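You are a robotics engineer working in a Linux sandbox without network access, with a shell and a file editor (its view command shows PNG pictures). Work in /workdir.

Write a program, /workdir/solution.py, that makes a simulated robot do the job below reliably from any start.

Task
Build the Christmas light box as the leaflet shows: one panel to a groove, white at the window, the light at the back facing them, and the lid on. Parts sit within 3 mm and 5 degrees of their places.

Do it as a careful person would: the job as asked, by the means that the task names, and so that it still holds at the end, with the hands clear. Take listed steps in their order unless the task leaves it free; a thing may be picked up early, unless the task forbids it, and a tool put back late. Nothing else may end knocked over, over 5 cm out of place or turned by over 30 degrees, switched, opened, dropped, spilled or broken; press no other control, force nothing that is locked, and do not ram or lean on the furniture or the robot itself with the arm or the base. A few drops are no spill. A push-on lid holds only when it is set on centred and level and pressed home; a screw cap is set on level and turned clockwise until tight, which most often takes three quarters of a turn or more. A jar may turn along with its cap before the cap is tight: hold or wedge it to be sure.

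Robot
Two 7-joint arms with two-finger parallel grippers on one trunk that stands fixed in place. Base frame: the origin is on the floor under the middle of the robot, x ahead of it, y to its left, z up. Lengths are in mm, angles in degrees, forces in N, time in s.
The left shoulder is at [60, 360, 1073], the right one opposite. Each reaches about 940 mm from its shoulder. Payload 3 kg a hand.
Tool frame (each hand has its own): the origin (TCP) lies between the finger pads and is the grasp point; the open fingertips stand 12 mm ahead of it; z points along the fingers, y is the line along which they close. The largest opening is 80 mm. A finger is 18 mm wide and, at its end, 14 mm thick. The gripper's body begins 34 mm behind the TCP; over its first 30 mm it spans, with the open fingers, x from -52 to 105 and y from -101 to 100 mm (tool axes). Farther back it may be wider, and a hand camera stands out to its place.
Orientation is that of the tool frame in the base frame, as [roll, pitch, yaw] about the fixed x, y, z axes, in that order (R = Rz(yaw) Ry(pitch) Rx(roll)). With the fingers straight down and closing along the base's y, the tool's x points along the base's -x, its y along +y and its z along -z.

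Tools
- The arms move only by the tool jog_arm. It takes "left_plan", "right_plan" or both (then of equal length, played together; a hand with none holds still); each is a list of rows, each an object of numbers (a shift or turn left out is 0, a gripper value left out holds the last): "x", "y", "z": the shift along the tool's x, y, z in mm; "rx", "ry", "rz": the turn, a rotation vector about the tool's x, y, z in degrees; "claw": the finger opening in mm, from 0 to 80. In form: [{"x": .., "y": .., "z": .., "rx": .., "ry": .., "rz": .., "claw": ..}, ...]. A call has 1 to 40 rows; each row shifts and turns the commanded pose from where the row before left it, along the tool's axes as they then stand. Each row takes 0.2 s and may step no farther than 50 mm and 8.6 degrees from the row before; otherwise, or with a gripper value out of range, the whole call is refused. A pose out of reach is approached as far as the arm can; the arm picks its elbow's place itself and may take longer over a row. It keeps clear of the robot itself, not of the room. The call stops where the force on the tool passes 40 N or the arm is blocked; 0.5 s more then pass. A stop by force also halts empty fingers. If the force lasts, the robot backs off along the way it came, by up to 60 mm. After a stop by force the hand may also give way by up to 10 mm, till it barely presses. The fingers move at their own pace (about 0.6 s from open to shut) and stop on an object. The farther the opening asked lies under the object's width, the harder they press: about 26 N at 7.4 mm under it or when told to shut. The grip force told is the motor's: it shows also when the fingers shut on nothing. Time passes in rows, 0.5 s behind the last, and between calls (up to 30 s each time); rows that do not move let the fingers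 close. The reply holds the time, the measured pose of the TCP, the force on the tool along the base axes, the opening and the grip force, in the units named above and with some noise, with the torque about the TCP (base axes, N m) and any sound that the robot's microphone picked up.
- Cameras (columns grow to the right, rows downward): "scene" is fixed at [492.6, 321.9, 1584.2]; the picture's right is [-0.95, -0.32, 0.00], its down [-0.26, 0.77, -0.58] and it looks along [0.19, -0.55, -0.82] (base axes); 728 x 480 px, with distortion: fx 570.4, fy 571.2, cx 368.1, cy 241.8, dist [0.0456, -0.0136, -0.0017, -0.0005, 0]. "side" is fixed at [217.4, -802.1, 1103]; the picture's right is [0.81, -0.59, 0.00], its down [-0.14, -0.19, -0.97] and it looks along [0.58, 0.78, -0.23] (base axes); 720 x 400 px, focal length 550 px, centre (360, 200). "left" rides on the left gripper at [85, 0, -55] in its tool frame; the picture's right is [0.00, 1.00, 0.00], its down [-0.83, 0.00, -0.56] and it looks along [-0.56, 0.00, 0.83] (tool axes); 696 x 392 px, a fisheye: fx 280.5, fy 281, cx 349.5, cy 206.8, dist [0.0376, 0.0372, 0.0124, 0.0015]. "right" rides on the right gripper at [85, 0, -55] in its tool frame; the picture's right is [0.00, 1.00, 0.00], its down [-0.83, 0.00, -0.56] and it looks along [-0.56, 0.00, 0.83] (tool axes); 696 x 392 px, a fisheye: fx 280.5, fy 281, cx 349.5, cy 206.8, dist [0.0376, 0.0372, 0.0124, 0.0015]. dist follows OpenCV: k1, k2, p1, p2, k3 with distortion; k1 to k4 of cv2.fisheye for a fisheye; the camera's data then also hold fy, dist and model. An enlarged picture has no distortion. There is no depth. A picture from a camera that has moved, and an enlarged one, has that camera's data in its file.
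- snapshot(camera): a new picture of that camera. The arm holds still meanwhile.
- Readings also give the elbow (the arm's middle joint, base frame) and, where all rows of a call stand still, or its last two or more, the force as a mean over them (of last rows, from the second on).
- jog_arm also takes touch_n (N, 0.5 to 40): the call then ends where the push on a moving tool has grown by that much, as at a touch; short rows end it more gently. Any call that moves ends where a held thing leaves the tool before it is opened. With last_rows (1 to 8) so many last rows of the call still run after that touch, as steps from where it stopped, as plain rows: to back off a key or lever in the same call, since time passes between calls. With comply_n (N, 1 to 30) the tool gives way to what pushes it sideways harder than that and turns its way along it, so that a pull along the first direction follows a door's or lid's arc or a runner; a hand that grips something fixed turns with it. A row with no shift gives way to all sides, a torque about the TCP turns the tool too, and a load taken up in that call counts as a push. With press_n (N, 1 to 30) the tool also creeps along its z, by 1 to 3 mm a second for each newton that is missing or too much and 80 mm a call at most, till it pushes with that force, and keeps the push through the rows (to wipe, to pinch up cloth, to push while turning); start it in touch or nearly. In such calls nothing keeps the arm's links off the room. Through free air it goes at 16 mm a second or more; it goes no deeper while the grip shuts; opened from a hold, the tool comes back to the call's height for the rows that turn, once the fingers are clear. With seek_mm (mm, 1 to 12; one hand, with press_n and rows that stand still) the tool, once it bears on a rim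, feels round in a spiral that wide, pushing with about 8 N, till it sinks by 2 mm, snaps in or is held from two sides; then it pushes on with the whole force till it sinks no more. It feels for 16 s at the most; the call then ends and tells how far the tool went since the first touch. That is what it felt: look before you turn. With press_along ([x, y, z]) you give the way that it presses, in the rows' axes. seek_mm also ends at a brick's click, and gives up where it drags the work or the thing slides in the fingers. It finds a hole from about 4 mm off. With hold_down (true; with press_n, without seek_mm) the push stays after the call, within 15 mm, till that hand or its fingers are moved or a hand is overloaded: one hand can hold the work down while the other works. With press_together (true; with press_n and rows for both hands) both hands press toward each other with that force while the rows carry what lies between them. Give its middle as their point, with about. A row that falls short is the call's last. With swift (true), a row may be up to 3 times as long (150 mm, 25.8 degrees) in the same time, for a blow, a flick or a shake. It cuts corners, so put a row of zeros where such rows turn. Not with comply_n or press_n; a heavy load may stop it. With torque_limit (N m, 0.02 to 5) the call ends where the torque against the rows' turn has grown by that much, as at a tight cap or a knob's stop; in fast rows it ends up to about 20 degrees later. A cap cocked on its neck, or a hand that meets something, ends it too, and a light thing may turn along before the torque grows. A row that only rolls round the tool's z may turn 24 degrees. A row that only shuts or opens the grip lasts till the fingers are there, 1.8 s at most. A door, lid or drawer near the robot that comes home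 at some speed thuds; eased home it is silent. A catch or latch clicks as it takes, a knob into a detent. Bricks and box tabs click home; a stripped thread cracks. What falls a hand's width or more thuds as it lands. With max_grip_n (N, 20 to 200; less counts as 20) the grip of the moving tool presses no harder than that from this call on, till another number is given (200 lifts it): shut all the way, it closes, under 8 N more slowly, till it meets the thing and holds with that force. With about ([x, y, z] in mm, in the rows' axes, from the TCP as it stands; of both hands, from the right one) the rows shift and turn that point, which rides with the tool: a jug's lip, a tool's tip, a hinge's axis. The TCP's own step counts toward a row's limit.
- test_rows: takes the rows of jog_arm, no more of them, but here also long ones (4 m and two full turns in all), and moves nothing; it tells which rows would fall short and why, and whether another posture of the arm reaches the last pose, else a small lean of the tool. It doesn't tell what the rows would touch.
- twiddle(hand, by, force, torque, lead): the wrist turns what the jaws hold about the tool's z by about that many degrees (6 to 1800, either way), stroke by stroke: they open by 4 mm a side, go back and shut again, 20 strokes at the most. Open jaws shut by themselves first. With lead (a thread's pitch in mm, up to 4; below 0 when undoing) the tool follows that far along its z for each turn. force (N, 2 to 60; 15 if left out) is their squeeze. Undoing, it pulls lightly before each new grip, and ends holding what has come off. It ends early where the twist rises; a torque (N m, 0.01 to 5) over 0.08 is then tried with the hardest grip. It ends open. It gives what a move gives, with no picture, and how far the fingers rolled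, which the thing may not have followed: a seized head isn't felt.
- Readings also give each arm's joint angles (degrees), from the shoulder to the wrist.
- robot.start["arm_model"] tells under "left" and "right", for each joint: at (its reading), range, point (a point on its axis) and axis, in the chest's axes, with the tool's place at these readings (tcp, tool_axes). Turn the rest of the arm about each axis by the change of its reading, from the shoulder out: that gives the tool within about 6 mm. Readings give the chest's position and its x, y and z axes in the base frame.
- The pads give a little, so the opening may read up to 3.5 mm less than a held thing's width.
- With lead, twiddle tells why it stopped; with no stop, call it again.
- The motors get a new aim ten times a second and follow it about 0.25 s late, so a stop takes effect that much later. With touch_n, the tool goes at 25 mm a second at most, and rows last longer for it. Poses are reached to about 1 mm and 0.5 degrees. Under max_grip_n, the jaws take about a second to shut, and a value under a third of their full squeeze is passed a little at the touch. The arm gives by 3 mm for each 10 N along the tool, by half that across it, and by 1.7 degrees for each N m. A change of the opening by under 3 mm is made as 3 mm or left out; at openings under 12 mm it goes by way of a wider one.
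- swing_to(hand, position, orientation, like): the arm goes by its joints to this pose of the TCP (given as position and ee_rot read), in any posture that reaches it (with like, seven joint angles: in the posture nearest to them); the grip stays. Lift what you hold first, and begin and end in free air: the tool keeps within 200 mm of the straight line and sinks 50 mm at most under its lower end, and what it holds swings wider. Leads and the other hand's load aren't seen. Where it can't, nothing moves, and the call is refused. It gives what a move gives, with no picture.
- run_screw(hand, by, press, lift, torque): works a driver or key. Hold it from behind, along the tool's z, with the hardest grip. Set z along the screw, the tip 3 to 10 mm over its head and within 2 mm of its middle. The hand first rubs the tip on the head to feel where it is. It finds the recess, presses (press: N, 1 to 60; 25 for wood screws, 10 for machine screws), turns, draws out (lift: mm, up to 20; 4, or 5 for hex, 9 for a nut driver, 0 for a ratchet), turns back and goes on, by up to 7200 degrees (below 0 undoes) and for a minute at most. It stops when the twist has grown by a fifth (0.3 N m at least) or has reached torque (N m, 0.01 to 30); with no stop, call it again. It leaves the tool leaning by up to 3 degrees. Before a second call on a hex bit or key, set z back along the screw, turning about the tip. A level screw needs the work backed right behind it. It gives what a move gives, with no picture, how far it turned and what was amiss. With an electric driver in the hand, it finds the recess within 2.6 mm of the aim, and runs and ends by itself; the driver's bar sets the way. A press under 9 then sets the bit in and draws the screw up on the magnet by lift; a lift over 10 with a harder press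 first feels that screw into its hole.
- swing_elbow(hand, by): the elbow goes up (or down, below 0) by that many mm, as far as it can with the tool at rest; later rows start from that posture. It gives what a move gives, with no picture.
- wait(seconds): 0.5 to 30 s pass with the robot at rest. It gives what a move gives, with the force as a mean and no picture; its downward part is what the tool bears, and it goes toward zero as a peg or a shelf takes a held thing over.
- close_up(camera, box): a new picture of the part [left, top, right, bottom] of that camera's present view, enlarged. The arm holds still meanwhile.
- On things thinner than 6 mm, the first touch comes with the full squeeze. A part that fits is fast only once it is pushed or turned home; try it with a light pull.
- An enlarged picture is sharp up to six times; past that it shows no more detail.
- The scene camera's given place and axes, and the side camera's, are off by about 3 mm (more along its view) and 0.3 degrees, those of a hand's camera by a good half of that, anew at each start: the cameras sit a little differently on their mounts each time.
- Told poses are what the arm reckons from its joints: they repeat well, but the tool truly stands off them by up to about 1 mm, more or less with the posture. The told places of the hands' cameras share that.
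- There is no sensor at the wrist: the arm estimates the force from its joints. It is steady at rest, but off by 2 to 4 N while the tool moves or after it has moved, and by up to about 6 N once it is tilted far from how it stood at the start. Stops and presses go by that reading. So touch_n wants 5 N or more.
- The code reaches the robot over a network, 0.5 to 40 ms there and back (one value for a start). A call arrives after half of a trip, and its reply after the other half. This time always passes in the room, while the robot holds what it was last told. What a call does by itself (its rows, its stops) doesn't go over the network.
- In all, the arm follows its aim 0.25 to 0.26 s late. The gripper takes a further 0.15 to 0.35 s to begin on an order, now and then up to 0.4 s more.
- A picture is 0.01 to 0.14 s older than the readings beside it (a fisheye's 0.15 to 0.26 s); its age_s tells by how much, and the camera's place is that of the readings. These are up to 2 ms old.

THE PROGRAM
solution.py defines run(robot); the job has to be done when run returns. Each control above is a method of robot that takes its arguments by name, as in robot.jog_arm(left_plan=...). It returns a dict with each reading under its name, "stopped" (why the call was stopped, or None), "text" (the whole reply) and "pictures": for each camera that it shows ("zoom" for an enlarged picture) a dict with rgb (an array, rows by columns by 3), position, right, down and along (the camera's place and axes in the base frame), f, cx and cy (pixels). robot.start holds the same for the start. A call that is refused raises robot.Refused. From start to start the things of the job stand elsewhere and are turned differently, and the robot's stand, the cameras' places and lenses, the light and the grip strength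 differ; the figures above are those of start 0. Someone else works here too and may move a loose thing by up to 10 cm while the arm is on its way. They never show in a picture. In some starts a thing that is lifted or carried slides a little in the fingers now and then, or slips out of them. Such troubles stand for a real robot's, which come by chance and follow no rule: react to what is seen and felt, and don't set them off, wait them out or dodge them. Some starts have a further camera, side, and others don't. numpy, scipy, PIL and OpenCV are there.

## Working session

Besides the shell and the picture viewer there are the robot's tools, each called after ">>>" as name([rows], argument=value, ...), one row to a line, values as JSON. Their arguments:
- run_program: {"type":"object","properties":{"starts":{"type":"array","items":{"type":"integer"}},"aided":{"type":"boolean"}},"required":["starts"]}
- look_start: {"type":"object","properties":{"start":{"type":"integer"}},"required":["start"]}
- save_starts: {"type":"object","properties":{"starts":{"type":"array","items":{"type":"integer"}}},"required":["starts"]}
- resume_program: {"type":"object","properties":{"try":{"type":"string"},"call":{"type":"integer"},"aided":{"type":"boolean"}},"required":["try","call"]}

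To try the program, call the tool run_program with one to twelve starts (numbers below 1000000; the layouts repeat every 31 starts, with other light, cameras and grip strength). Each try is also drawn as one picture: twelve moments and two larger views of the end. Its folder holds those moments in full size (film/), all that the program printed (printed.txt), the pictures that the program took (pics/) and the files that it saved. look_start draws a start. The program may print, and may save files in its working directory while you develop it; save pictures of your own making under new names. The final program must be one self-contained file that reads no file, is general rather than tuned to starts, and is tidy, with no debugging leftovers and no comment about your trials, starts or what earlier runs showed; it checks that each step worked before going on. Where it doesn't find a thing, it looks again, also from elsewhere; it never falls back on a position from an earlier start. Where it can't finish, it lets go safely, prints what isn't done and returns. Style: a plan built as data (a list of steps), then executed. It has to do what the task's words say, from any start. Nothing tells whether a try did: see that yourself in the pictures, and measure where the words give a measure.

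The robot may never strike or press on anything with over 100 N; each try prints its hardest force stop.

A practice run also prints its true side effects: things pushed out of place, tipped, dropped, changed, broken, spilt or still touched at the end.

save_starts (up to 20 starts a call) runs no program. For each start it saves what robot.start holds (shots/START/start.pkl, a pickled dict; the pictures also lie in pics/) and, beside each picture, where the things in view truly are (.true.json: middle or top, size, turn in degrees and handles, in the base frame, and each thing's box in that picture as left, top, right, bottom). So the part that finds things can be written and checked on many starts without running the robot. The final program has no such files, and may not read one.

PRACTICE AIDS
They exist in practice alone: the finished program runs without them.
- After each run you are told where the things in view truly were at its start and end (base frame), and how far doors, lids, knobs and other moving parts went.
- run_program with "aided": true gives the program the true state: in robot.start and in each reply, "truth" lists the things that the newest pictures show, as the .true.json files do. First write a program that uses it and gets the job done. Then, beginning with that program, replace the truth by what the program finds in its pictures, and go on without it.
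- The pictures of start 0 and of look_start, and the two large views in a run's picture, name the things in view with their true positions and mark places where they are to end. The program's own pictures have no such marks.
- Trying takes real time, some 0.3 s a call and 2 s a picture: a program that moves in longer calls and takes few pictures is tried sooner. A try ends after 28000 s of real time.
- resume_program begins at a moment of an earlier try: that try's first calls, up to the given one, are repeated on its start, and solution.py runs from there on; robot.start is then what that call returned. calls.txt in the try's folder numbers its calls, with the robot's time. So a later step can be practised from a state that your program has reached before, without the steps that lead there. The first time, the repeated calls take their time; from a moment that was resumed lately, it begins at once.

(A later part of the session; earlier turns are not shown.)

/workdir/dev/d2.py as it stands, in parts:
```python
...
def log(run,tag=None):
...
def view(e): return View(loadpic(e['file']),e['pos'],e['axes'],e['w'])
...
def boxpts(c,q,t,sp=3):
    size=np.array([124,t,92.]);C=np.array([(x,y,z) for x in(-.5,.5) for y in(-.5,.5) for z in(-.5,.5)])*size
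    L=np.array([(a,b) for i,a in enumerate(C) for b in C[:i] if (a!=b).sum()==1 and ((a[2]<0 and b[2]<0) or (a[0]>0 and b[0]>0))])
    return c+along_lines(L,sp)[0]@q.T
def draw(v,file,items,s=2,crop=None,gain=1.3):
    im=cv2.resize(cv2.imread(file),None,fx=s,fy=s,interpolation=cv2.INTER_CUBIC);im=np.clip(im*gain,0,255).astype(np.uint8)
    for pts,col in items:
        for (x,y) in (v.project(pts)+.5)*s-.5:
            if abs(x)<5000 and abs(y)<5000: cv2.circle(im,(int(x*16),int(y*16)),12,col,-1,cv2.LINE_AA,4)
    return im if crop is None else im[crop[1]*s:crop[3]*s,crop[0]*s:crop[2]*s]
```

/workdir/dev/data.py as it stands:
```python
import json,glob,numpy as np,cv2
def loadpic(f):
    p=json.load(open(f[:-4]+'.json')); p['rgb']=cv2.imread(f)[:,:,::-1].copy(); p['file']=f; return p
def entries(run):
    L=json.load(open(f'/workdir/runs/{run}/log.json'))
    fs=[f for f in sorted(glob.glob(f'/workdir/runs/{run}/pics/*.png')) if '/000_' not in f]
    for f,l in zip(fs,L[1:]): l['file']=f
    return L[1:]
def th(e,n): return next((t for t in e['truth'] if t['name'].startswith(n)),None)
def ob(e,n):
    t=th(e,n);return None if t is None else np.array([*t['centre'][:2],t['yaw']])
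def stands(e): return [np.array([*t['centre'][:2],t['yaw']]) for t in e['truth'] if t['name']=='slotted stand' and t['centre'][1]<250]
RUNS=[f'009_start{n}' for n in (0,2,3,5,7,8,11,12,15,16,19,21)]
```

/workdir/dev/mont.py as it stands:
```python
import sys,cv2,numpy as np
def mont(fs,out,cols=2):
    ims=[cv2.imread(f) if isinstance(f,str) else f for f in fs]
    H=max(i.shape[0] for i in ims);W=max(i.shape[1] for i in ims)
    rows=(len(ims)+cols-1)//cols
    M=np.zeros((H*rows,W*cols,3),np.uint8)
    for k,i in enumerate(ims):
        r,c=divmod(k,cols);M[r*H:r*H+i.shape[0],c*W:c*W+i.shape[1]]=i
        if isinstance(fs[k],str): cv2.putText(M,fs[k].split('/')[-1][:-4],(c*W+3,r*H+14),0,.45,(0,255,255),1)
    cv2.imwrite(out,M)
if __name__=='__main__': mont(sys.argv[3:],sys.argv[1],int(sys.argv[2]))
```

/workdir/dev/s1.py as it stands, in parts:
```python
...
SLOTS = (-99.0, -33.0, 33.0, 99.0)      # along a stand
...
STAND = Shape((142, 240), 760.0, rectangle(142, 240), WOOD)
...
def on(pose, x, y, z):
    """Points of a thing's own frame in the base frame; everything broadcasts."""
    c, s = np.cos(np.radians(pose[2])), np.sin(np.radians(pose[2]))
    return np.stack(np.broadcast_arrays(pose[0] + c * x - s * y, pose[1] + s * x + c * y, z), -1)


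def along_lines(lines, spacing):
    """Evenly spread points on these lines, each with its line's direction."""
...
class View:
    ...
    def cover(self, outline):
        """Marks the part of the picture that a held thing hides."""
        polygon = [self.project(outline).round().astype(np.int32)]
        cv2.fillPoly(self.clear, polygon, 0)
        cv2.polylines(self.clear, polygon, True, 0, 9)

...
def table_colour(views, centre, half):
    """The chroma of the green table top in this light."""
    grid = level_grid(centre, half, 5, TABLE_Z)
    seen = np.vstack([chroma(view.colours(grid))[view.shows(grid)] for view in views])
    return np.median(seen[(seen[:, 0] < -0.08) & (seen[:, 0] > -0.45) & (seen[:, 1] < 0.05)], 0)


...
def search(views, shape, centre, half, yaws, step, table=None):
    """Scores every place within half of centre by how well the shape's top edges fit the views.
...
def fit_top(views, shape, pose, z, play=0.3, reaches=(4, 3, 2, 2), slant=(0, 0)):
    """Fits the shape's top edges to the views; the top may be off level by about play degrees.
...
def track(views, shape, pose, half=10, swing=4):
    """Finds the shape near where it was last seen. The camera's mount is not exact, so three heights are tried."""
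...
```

```bash
cd /workdir; for r in 007_start1 008_start7 008_start17 008_start48; do echo == $r; wc -l runs/$r/printed.txt; cut -c1-170 runs/$r/printed.txt | head -24; done; echo; grep -v TEXT runs/012_start2/notes.txt | cut -c1-180 | sed -n '/put the red/,$p' | head -22
```

```text
== 007_start1
90 runs/007_start1/printed.txt
    light box case [783.0, -155.0, 789.0] -92.0 0
    red light box lid [635.0, -173.0, 757.0] -93.0 0
    slotted stand [733.0, -357.0, 750.0] -100.0 0
    slotted stand [727.0, 4.0, 750.0] -90.0 0
    light box leaflet [989.0, -104.0, 873.0] -89.0 0
drag white 35
    white snowman panel [626.0, 4.0, 793.0] -90.0 3
    white snowman panel [592.0, 5.0, 793.0] -90.0 0
    blue sky panel [786.0, 5.0, 793.0] -90.0 6
    white snowman panel [592.0, 4.0, 908.0] -90.0 0
    white snowman panel [738.0, -154.0, 898.0] -92.0 4
white t 31.1 w 1.2 1.2 case [ 783. -155.  -92.] [ 783. -155.  -92.] q [-8.3, 34.9, 24.5, 93.3, -0.6, 50.7, -76.0]
    white snowman panel [737.0, -155.0, 869.0] -92.0 0
    light box case [782.0, -157.0, 789.0] -91.0 0
  force [0.2, 0.5, -2.9] [ 736.9 -180.   853.3]
    white snowman panel [738.0, -155.0, 791.0] -92.0 0
    light box case [782.0, -156.0, 789.0] -92.0 0
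    green fir panel [764.0, -361.0, 909.0] -100.0 0
    green fir panel [749.0, -156.0, 898.0] -92.0 3
green t 51.3 w 1.2 1.2 case [ 782. -156.  -92.] [ 782. -156.  -92.] q [-7.7, 36.7, 23.9, 90.3, -1.3, 52.0, -75.8]
    green fir panel [749.0, -157.0, 868.0] -92.0 0
    light box case [782.0, -157.0, 789.0] -92.0 0
  force [0.1, 1.6, 1.9] [ 747.9 -182.9  853.4]
    green fir panel [750.0, -157.0, 791.0] -92.0 0
== 008_start7
30 runs/008_start7/printed.txt
case [ 783. -196.  -90.] lid [ 628. -182. -174.]
white 0 0 2
   grip 11.9 rel [-0.36 -0.62 43.1 ] tilt 1 at [669.0, 68.0, 793.0] w 1.2 32.8
   lift 13.4 rel [-0.51 -0.4  42.4 ] tilt 0 at [669.0, 68.0, 909.0] w 1.2 33.1
   carry 16.1 rel [ 0.13  0.47 42.57] tilt 4 at [738.0, -198.0, 901.0] w 1.2 33.6
   enter 19.3 rel [-0.33 -0.12 43.2 ] tilt 0 at [738.0, -197.0, 866.0] w 1.2 33.2
   down 20.6 rel [-0.4  -0.12 43.1 ] tilt 0 at [738.0, -197.0, 810.0] w 1.2 33.7
   end [738.0, -197.0, 791.0] 0
green 25 10 2
   grip 26.8 rel [-16.94  -1.12  47.42] tilt 1 at [736.0, -376.0, 793.0] w 1.5 33.5
   lift 28.4 rel [-16.81  -0.28  47.4 ] tilt 0 at [735.0, -376.0, 907.0] w 1.2 33.5
   carry 30.4 rel [-15.21   0.33  49.35] tilt 2 at [750.0, -199.0, 899.0] w 1.2 32.8
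   enter 33.6 rel [-15.37   0.    48.85] tilt 2 at [750.0, -201.0, 864.0] w 1.2 33.0
   down 34.9 rel [-15.74   0.31  48.51] tilt 1 at [750.0, -201.0, 808.0] w 1.2 33.2
   end [750.0, -201.0, 791.0] 0
red cottage 0 0 9
   grip 41.3 rel [-0.17 -1.1  37.5 ] tilt 1 at [604.0, -359.0, 793.0] w 2.1 32.8
   lift 42.8 rel [-0.1   0.07 37.3 ] tilt 0 at [602.0, -360.0, 908.0] w 2.1 32.9
   carry 45.3 rel [-0.01 -0.13 37.6 ] tilt 4 at [762.0, -201.0, 901.0] w 2.1 32.7
   enter 48.5 rel [ 0.17 -0.2  37.9 ] tilt 0 at [762.0, -204.0, 865.0] w 2.1 32.7
   down 49.8 rel [ 0.27  0.06 37.4 ] tilt 0 at [762.0, -204.0, 817.0] w 2.1 33.5
   end [762.0, -203.0, 791.0] 0
teal 25 10 2
   grip 55.8 rel [-17.86  -0.55  47.52] tilt 1 at [732.0, 51.0, 793.0] w 1.2 32.9
== 008_start17
51 runs/008_start17/printed.txt
case [ 784. -163.  -92.] lid [ 640. -165.  -90.]
white 0 0 2
   grip 10.9 rel [ 0.07 -1.16 43.41] tilt 1 at [620.0, -7.0, 793.0] w 1.5 34.0
   lift 12.5 rel [-0.12 -0.19 43.3 ] tilt 0 at [618.0, -8.0, 908.0] w 1.5 33.7
   carry 14.6 rel [-0.85 -0.05 42.95] tilt 4 at [741.0, -162.0, 902.0] w 1.5 34.0
   enter 17.7 rel [-0.49  0.39 43.3 ] tilt 0 at [739.0, -162.0, 865.0] w 1.5 33.6
   down 19.1 rel [-0.11 -0.05 42.8 ] tilt 0 at [740.0, -163.0, 811.0] w 1.5 33.6
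   end [740.0, -163.0, 791.0] 0
green 25 10 2
   grip 25.1 rel [-17.67  -0.47  47.75] tilt 1 at [757.0, -329.0, 793.0] w 1.5 33.9
   lift 26.6 rel [-17.13  -0.46  47.35] tilt 0 at [756.0, -330.0, 908.0] w 1.5 34.2
   carry 28.7 rel [-17.76   0.09  47.56] tilt 4 at [752.0, -162.0, 901.0] w 1.5 34.4
   enter 31.6 rel [-17.28  -0.43  47.34] tilt 0 at [751.0, -165.0, 866.0] w 1.5 34.2
   down 33.0 rel [-17.44  -0.02  47.47] tilt 0 at [751.0, -164.0, 810.0] w 1.5 33.6
   end [751.0, -164.0, 791.0] 0
red cottage 0 0 9
   grip 38.8 rel [ 0.9  -0.55 36.31] tilt 1 at [625.0, -327.0, 793.0] w 1.9 33.9
   lift 40.4 rel [ 0.9  -0.42 36.41] tilt 0 at [624.0, -327.0, 908.0] w 1.9 34.0
   carry 42.9 rel [ 0.73 -0.42 36.33] tilt 4 at [765.0, -165.0, 901.0] w 1.9 33.7
   enter 46.0 rel [ 0.58  0.11 36.1 ] tilt 0 at [763.0, -167.0, 866.0] w 1.9 33.8
   down 47.4 rel [ 0.64 -0.09 36.1 ] tilt 0 at [763.0, -167.0, 817.0] w 1.9 34.0
   end [763.0, -167.0, 791.0] 0
gold deer 0 0 2
   grip 53.4 rel [ 0.24 -0.59 44.4 ] tilt 1 at [750.0, 5.0, 793.0] w 1.5 34.0
== 008_start48
9 runs/008_start48/printed.txt
case [ 784. -164.  -92.] lid [ 640. -165.  -90.]
white 0 0 2
   grip 12.7 rel [ 0.21 -0.75 44.  ] tilt 1 at [619.0, -7.0, 793.0] w 1.4 36.1
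   lift 14.2 rel [-0.09  0.04 43.2 ] tilt 0 at [619.0, -7.0, 909.0] w 1.4 36.5
   carry 16.3 rel [ 0.58  0.52 44.05] tilt 4 at [738.0, -163.0, 900.0] w 1.4 36.3
STOP stopped in row 10 (right hand): the force on the tool changed by as much as was asked; the commanded pose now lies on the row's line, as far along as the tool got [ 
TEXT ["stopped in row 10 (right hand): the force on the tool changed by as much as was asked; the commanded pose now lies on the row's line, as far along as the tool got"
ERR [ 0.42 -5.68 12.3 ] [ 738.78 -164.42  910.  ] [-2.5, 38.0, 21.9, 89.0, -13.7, 54.7, -65.0]
   enter 18.8 rel [-1.35  0.62 43.39] tilt 5 at [739.0, -167.0, 879.0] w 1.4 36.1

 64   100 put the red cottage panel in
 66   104   track right stand [ 745.6 -376.3  -88.3] moved [0.4 0.  0. ] err [-1.4 -0.3 -0.3] dz -0.8 0.81
 72   113   held red c slid [-3.4  2.7  9.1] [ 0.5  0.6 -0.2] 0.8952732 err [-2.9  1.4  9.6] tilt 3.7/4
 72   113   track case [ 807.6 -200.5 -148.6] moved [ 0.1 -0.3  0.1] err [-0.4  0.5  0.4] dz -1.3 0.91
 74   114   held red c slid [-4.5  2.9  9.6] [ 0.5  0.9 -0.3] 0.95642143 err [-3.1  2.1  9.3] tilt 3.4/4
 74   114   track case [ 807.7 -200.2 -148.6] moved [ 0.2  0.3 -0.1] err [-0.3  0.8  0.4] dz -2.0 0.91
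 76   120 STOP stopped in row 3 (right hand): the force on the tool changed by as much as was asked; the commanded pose now l [797.7, -184.7, 898.7] [2.3, 0.1, 3.1] 2.00
 76   120 SETBACK the panel stuck in its groove
 92   145   held red c slid [0.3 2.8 4.4] [ 0.3  1.9 -0.1] 0.5329191 err [-12.5   1.5   9.4] tilt 3.1/16
 92   145   track case [ 807.1 -200.4 -148.7] moved [-0.   0.5 -0.2] err [0.1 0.6 0.3] dz -1.7 0.91
 94   147   held red c slid [0.6 2.6 1.1] [ 0.5  0.5 -0.1] 0.5415797 err [-13.    2.2   5.9] tilt 5.6/15
 94   147   track case [ 808.1 -200.5 -148.7] moved [ 1.  -0.1  0. ] err [1.1 0.5 0.3] dz -1.1 0.89
 96   153 STOP stopped in row 4 (right hand): the force on the tool changed by as much as was asked; the commanded pose now l [802.7, -181.5, 883.0] [1.3, 0.0, 3.3] 2.00
 96   153 SETBACK the panel stuck in its groove
112   178   held red c slid [ 0.4 -1.  16.3] [-0.7  4.8 -0.1] 0.49600402 err [-18.2  -1.7  26.4] tilt 1.1/30
112   178   track case [ 806.5 -200.6 -148.4] moved [ 0.3  0.5 -0. ] err [ 0.5  0.4 -0.4] dz -1.4 0.88
114   180   held red c slid [ 3.  -0.5 10.7] [-0.5  7.  -0.2] 0.53391474 err [-14.5  -0.4  19.9] tilt 1.4/27
114   180   track case [ 806.  -200.2 -148.3] moved [-0.4  0.4  0. ] err [ 0.   0.8 -0.3] dz -1.2 0.87
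116   182   held red c slid [0.6 3.3 2.5] [0.7 0.7 0. ] 0.5064104 err [-19.5   1.6  14.2] tilt 10.3/24
116   182   track case [ 806.3 -200.1 -148.3] moved [ 0.3  0.1 -0. ] err [ 0.3  0.9 -0.3] dz -1.3 0.89
118   184   held red c slid [0.4 3.4 5.9] [0.6 2.2 0. ] 0.47042808 err [-18.3   2.5  17.1] tilt 2.8/30
118   184   track case [ 806.3 -200.2 -148.3] moved [ 0.  -0.1  0. ] err [ 0.3  0.8 -0.3] dz -1.5 0.90
```

```bash
cd /workdir; grep -v TEXT runs/012_start8/notes.txt | cut -c1-180 | sed -n '/put the green/,$p' | grep -v SETBACK | head -42; grep -B3 -A3 "did not get" runs/012_start12/notes.txt | cut -c1-200
```

```text
 49    76 put the green fir panel in
 51    79   track right stand [ 735.7 -329.2  -97.5] moved [10.5 -3.  -0.1] err [10.7 -1.2 -0.5] dz 1.4 0.64
 55    85 STOP stopped in row 5 (right hand): the held thing left the tool; the commanded pose is now the measured one [768.5, -334.0, 943.8] [-0.4, 0.1, -1.9] 0.00
 72   112   track right stand [ 739.3 -329.2  -97.8] moved [ 3.2 -2.  -0.3] err [ 3.3 -0.2 -0.8] dz 2.6 0.71
 78   120   held green slid [-0.3  1.6 -2.5] [ 0.  -0.3  0.1] 0.8029576 err [-0.3  1.3 -3. ] tilt 4.5/4
 78   120   track case [ 787.6 -150.7  -88.1] moved [-2.  -2.6  0. ] err [-0.4 -0.7 -0.1] dz 2.8 0.92
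 80   122   held green slid [-0.2  1.4 -3.1] [-0.1  0.1  0.1] 0.78474414 err [-0.3  0.8 -2.8] tilt 3.6/4
 80   122   track case [ 787.  -150.5  -88. ] moved [-0.6  0.2  0. ] err [-1.  -0.5 -0. ] dz 2.9 0.90
 83   129 see the green fir panel in its groove
 85   131   track case [ 786.9 -150.6  -88.7] moved [-0.1 -0.1 -0.6] err [-1.1 -0.6 -0.7] dz 2.0 0.95
 85   131   filling 0.83 true [-0.2  0.2  0. ] tilt 0
 85   131 put the red cottage panel in
 87   134   track right stand [ 734.3 -330.1  -97.6] moved [-5.  -0.8  0.1] err [-1.7 -1.1 -0.6] dz 1.3 0.76
 91   140 STOP stopped in row 4 (right hand): the held thing left the tool; the commanded pose is now the measured one [635.9, -317.0, 915.3] [-0.3, -1.8, -2.4] 0.00
108   167   track right stand [ 734.4 -329.8  -97.8] moved [-1.3 -2.9 -0.1] err [-0.6 -0.8 -0.8] dz 1.7 0.77
112   173 STOP stopped in row 4 (right hand): the held thing left the tool; the commanded pose is now the measured one [636.1, -316.5, 902.8] [0.5, -0.8, -0.4] 0.00
129   202   track right stand [ 733.9 -329.6  -97.9] moved [-2.3 -2.3 -0.3] err [-1.1 -0.6 -0.9] dz 1.4 0.77
135   210   held red c slid [ 0.9  1.5 -2.7] [-0.1 -0.2  0.1] 0.8614808 err [-0.7  1.1 -2.5] tilt 4.2/4
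135   210   track case [ 786.5 -150.5  -88.6] moved [-2.  -2.3  0. ] err [-1.5 -0.5 -0.6] dz 2.9 0.90
137   212   held red c slid [ 1.   1.7 -3. ] [-0.2 -0.1  0.1] 0.8625477 err [-0.6  1.4 -3.2] tilt 3.8/4
137   212   track case [ 787.1 -150.6  -88.5] moved [ 0.5 -0.1  0.1] err [-0.9 -0.6 -0.5] dz 3.0 0.90
138   215 STOP stopped in row 9 (right hand): the force on the tool changed by as much as was asked; the commanded pose now l [767.5, -159.2, 915.1] [-1.3, -0.7, -0.8] 2.00
154   244 STOP stopped in row 8 (right hand): the force on the tool changed by as much as was asked; the commanded pose now l [638.8, -312.7, 840.6] [-0.1, -1.9, 0.4] 2.00
157   246   track right stand [ 733.2 -329.6  -98.1] moved [-1.7 -2.5 -0.2] err [-1.8 -0.6 -0.1] dz 0.8 0.77
163   255   held red c slid [ 0.6  1.6 -2.3] [-0.1 -0.3  0.1] 0.8743954 err [-0.4  1.5 -2.9] tilt 4.1/4
163   255   track case [ 784.6 -153.9  -86.6] moved [-2.7 -2.7 -0.2] err [-1.4  0.1 -0.6] dz 2.7 0.91
165   257   held red c slid [ 0.6  1.5 -2.4] [-0.  -0.4  0.1] 0.84266424 err [-1.   1.6 -2.3] tilt 4.2/4
165   257   track case [ 784.8 -154.   -86.5] moved [ 0.3 -0.   0.1] err [-1.2  0.  -0.5] dz 3.6 0.90
168   264 see the red cottage panel in its groove
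170   265   track case [ 784.2 -153.6  -86.5] moved [-0.7  0.4 -0. ] err [-0.8  0.4 -0.5] dz 2.4 0.95
170   265   filling 0.99 true [-0.5  0.2  0. ] tilt 0
170   265 put the gold deer panel in
172   268   track left stand [665.1  42.6 -87.2] moved [ 9.1 -1.9 -0.3] err [12.1  0.6 -0.2] dz 3.6 0.72
174   271 STOP stopped in row 2 (right hand): the force on the tool changed by as much as was asked; the commanded pose now l [698.1, 44.5, 852.9] [1.1, -1.1, 0.4] 34.00
191   300   track left stand [664.1  43.7 -87.2] moved [ 7.6 -1.2  0. ] err [11.1  1.7 -0.2] dz 4.1 0.70
193   303 STOP stopped in row 3 (right hand): the force on the tool changed by as much as was asked; the commanded pose now l [697.9, 44.7, 852.5] [-1.5, -0.6, 2.6] 34.30
210   333   track left stand [665.5  42.4 -87.2] moved [ 9.6 -2.  -0.2] err [12.5  0.4 -0.2] dz 4.2 0.78
212   336 STOP stopped in row 3 (right hand): the force on the tool changed by as much as was asked; the commanded pose now l [699.9, 44.4, 850.1] [-0.2, 0.5, -0.9] 34.30
229   366   track left stand [617.9  40.7 -87.2] moved [-4.8 -3.4  0.1] err [-24.1  -1.3  -0.2] dz 2.8 0.74
231   369 STOP stopped in row 2 (right hand): the force on the tool changed by as much as was asked; the commanded pose now l [650.9, 42.5, 862.7] [-0.4, -0.3, 0.3] 34.30
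248   398   track left stand [617.9  40.2 -87.3] moved [-3.6 -2.6 -0.4] err [-24.1  -1.8  -0.3] dz 3.2 0.74
250   401 STOP stopped in row 2 (right hand): the force on the tool changed by as much as was asked; the commanded pose now l [651.7, 42.0, 862.4] [-1.0, -0.2, 1.4] 34.30
158   237   heldlid moved [-0.8 -0.2 -0. ] dz -0.2 [-0.1  0.1] 0.96 err [-0.3 -2.3 -0.6]
160   242 STOP stopped in row 15 (right hand): the force on the tool changed by as much as was asked; the commanded pose now  [797.1, -184.7, 854.0] [-0.5, 1.1, 1.8] 20.70
162   245 see the lid on the case
163   247 SETBACK the hand did not get to its place
180   270   track lid [ 796.7 -184.6 -114.8] moved [-0.7  0.3 -0.2] err [-1.3 -1.6  0.2] dz 1.5 0.90
180   270 let go
183   273 push the right stand back
```

```bash
cd /workdir/dev; cat > t14.py <<'E'
from d2 import *
ims=[]
for run,call in(('012_start8',172),('012_start8',51),('012_start1',61),('012_start7',49)):
    for e in log(run,'track'):
        if e['call']==call:
            v=view(e);pts=on(e['got'],*along_lines(STAND.lines,6)[0].T,e['z'])
            ims.append(draw(v,e['file'],[(pts,(0,255,0))],1,gain=1.1))
L=log('012_start7','look');ims.append(cv2.imread([e for e in L if e['call']>36][4]['file']))
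L=log('012_start1','look');ims.append(cv2.imread([e for e in L if e['call']>46][0]['file']))
mont(ims,'/workdir/w/a.png',2)
ims=[]
for e in log('012_start2','held'):
    if e['call'] in(72,74,92,112): v=view(e);ims.append(draw(v,e['file'],[(boxpts(e['got'],e['gaxes'],2,12),(0,255,0))],1,(248,0,448,696)))
mont(ims,'/workdir/w/b.png',4)
E
python t14.py; ls /workdir/runs/012_start7/film
```

```text
00_0s.png
01_14s.png
02_40s.png
03_55s.png
04_68s.png
05_96s.png
06_118s.png
07_140s.png
08_162s.png
09_187s.png
10_223s.png
11_236s.png
```

View /workdir/w/a.png

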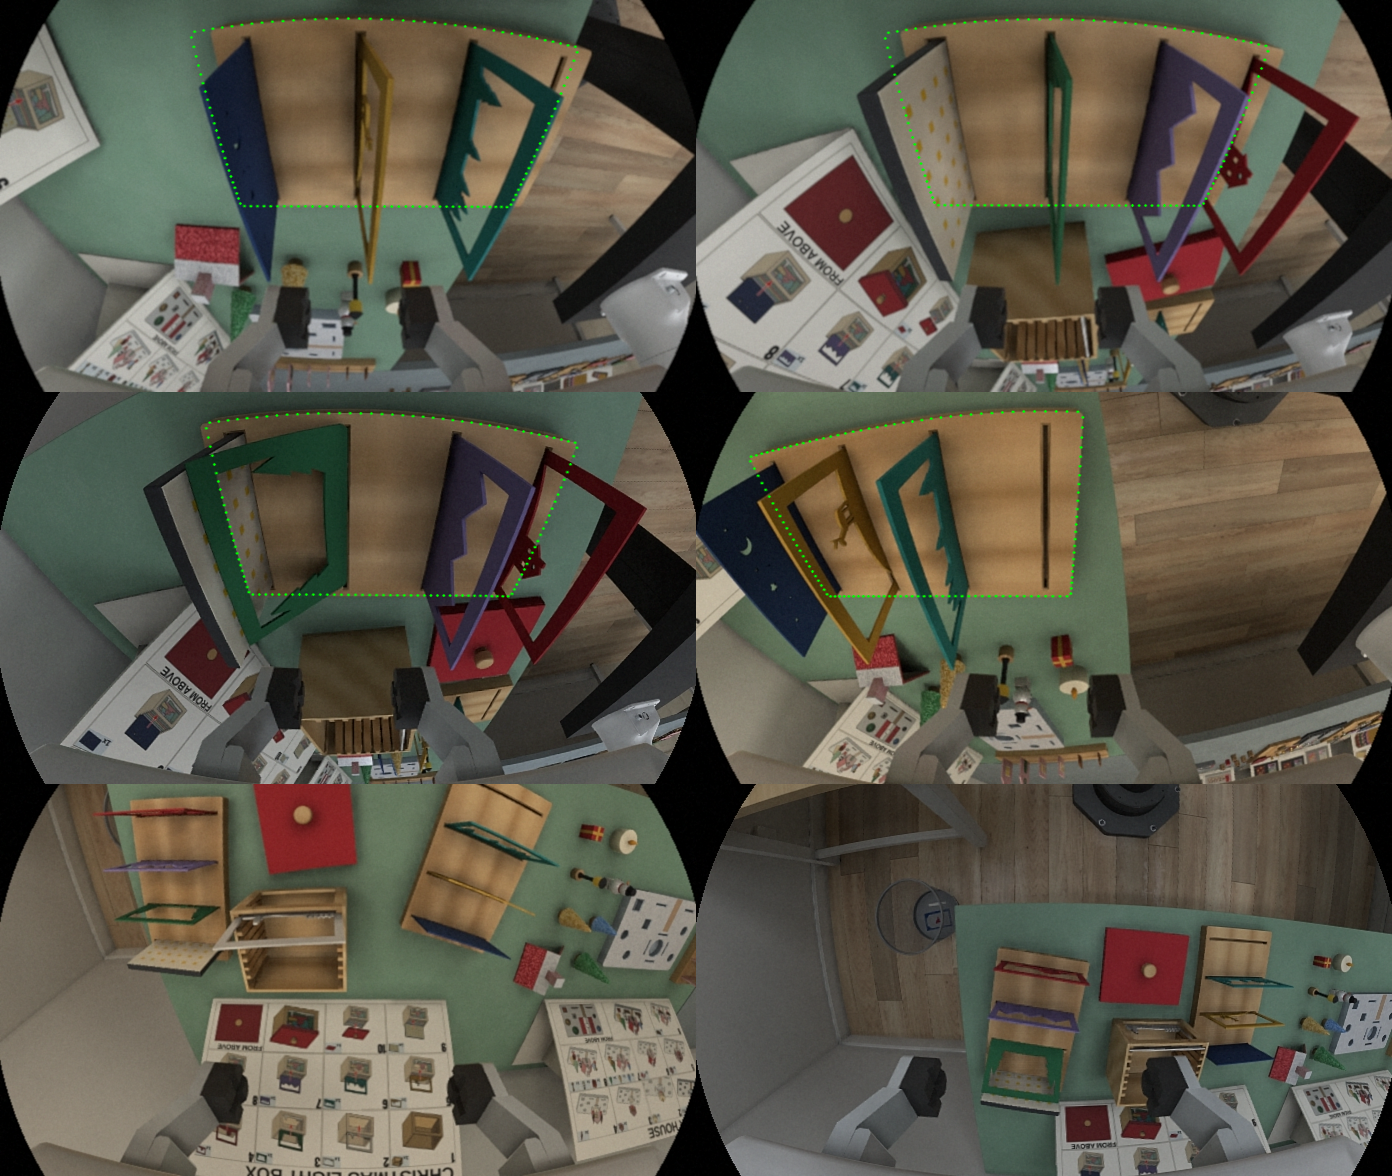

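View /workdir/w/b.png

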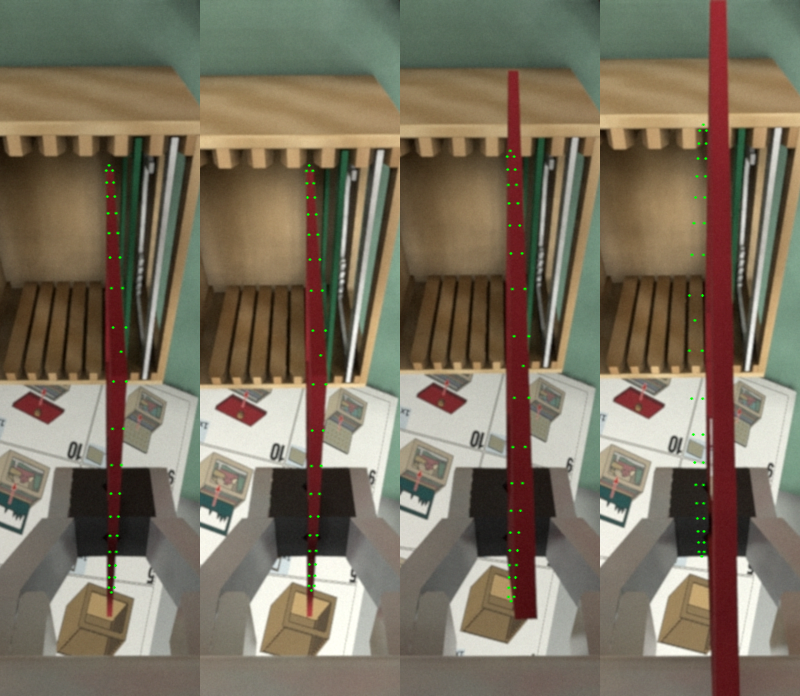

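```bash
cd /workdir/dev; cat > t15.py <<'E'
from d2 import *
import pickle,sys
from multiprocessing import Pool
runs=[f'012_start{n}' for n in (1,7,12,17,31,6,11,15,19,2,8,21)]
E=[e for r in runs for e in log(r,'track') if 'stand' in e['name']]
def truth(e):
    c=[t for t in e['truth'] if t['name']=='slotted stand' and abs(t['centre'][1]-e['pose'][1])<100]
    return np.array([*c[0]['centre'][:2],c[0]['yaw']])
def slotlines(w): return np.array([[(-63,s+d),(63,s+d)] for s in SLOTS for d in(-w,w)],float)
def job(e):
    out=[];T=truth(e);start=T+np.random.default_rng(e['call']).normal(0,1,3)*(4,3,.5)
    for mode in range(5):
        v=view(e);shape=STAND
        if mode in(1,2,4):
            for t in e['truth']:
                if t['name'].endswith('panel') and t['centre'][2]==793 and abs(t['centre'][1]-T[1])<110:
                    s=min(SLOTS,key=lambda s:np.linalg.norm(on(T,0,s,0)[:2]-t['centre'][:2]))
                    L=along_lines(np.array([[(-62,760),(62,760)],[(62,760),(62,839)],[(62,839),(-62,839)],[(-62,839),(-62,760)]],float),15)[0]
                    v.cover(on(start,L[:,0],s,L[:,1]))
        if mode in(2,3): shape=STAND._replace(lines=np.vstack([STAND.lines,slotlines(1.8)]))
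        if mode==4:
            tab=table_colour([v],T[:2],(200,200));ss=[]
            for z in shape.top+np.array([-3,0,3]):
                p,sc=search([v],shape._replace(top=z),start,(10,10),start[2]+np.arange(-4,4.1),0.7,tab);ss.append(fit_top([v],shape,p[sc.argmax()],z))
            s=max(ss,key=lambda s:s.share)
        else: s=track([v],shape,start)
        d=(s.pose-T);d[:2]=(on((0,0,-T[2]),d[0],d[1],0))[:2];out.append([*d,s.share])
    return out
if __name__=='__main__':
    import os;print(os.cpu_count(),len(E))
    with Pool(4) as p: R=np.array(p.map(job,E))
    np.set_printoptions(precision=2)
    for m in range(5):
        r=R[:,m];print(m,'sd',r[:,:3].std(0),'max',np.abs(r[:,:3]).max(0),'bad',(np.abs(r[:,1])>4.5).sum(),'share',np.percentile(r[:,3],[0,5,50]))
E
time python t15.py
```

```text
2 142
0 sd [1.37 2.66 0.33] max [ 4.26 18.04  0.88] bad 4 share [0.66 0.69 0.81]
1 sd [1.37 2.11 0.33] max [ 4.12 17.94  0.9 ] bad 2 share [0.85 0.91 0.98]
2 sd [1.36 2.91 0.33] max [ 4.   11.07  0.93] bad 15 share [0.46 0.52 0.84]
3 sd [1.37 1.86 0.34] max [4.   6.4  0.98] bad 5 share [0.42 0.5  0.64]
4 sd [1.37 1.38 0.33] max [4.12 4.1  0.9 ] bad 0 share [0.87 0.93 0.98]
real	4m49.092s
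user	8m40.911s
sys	0m41.141s
```

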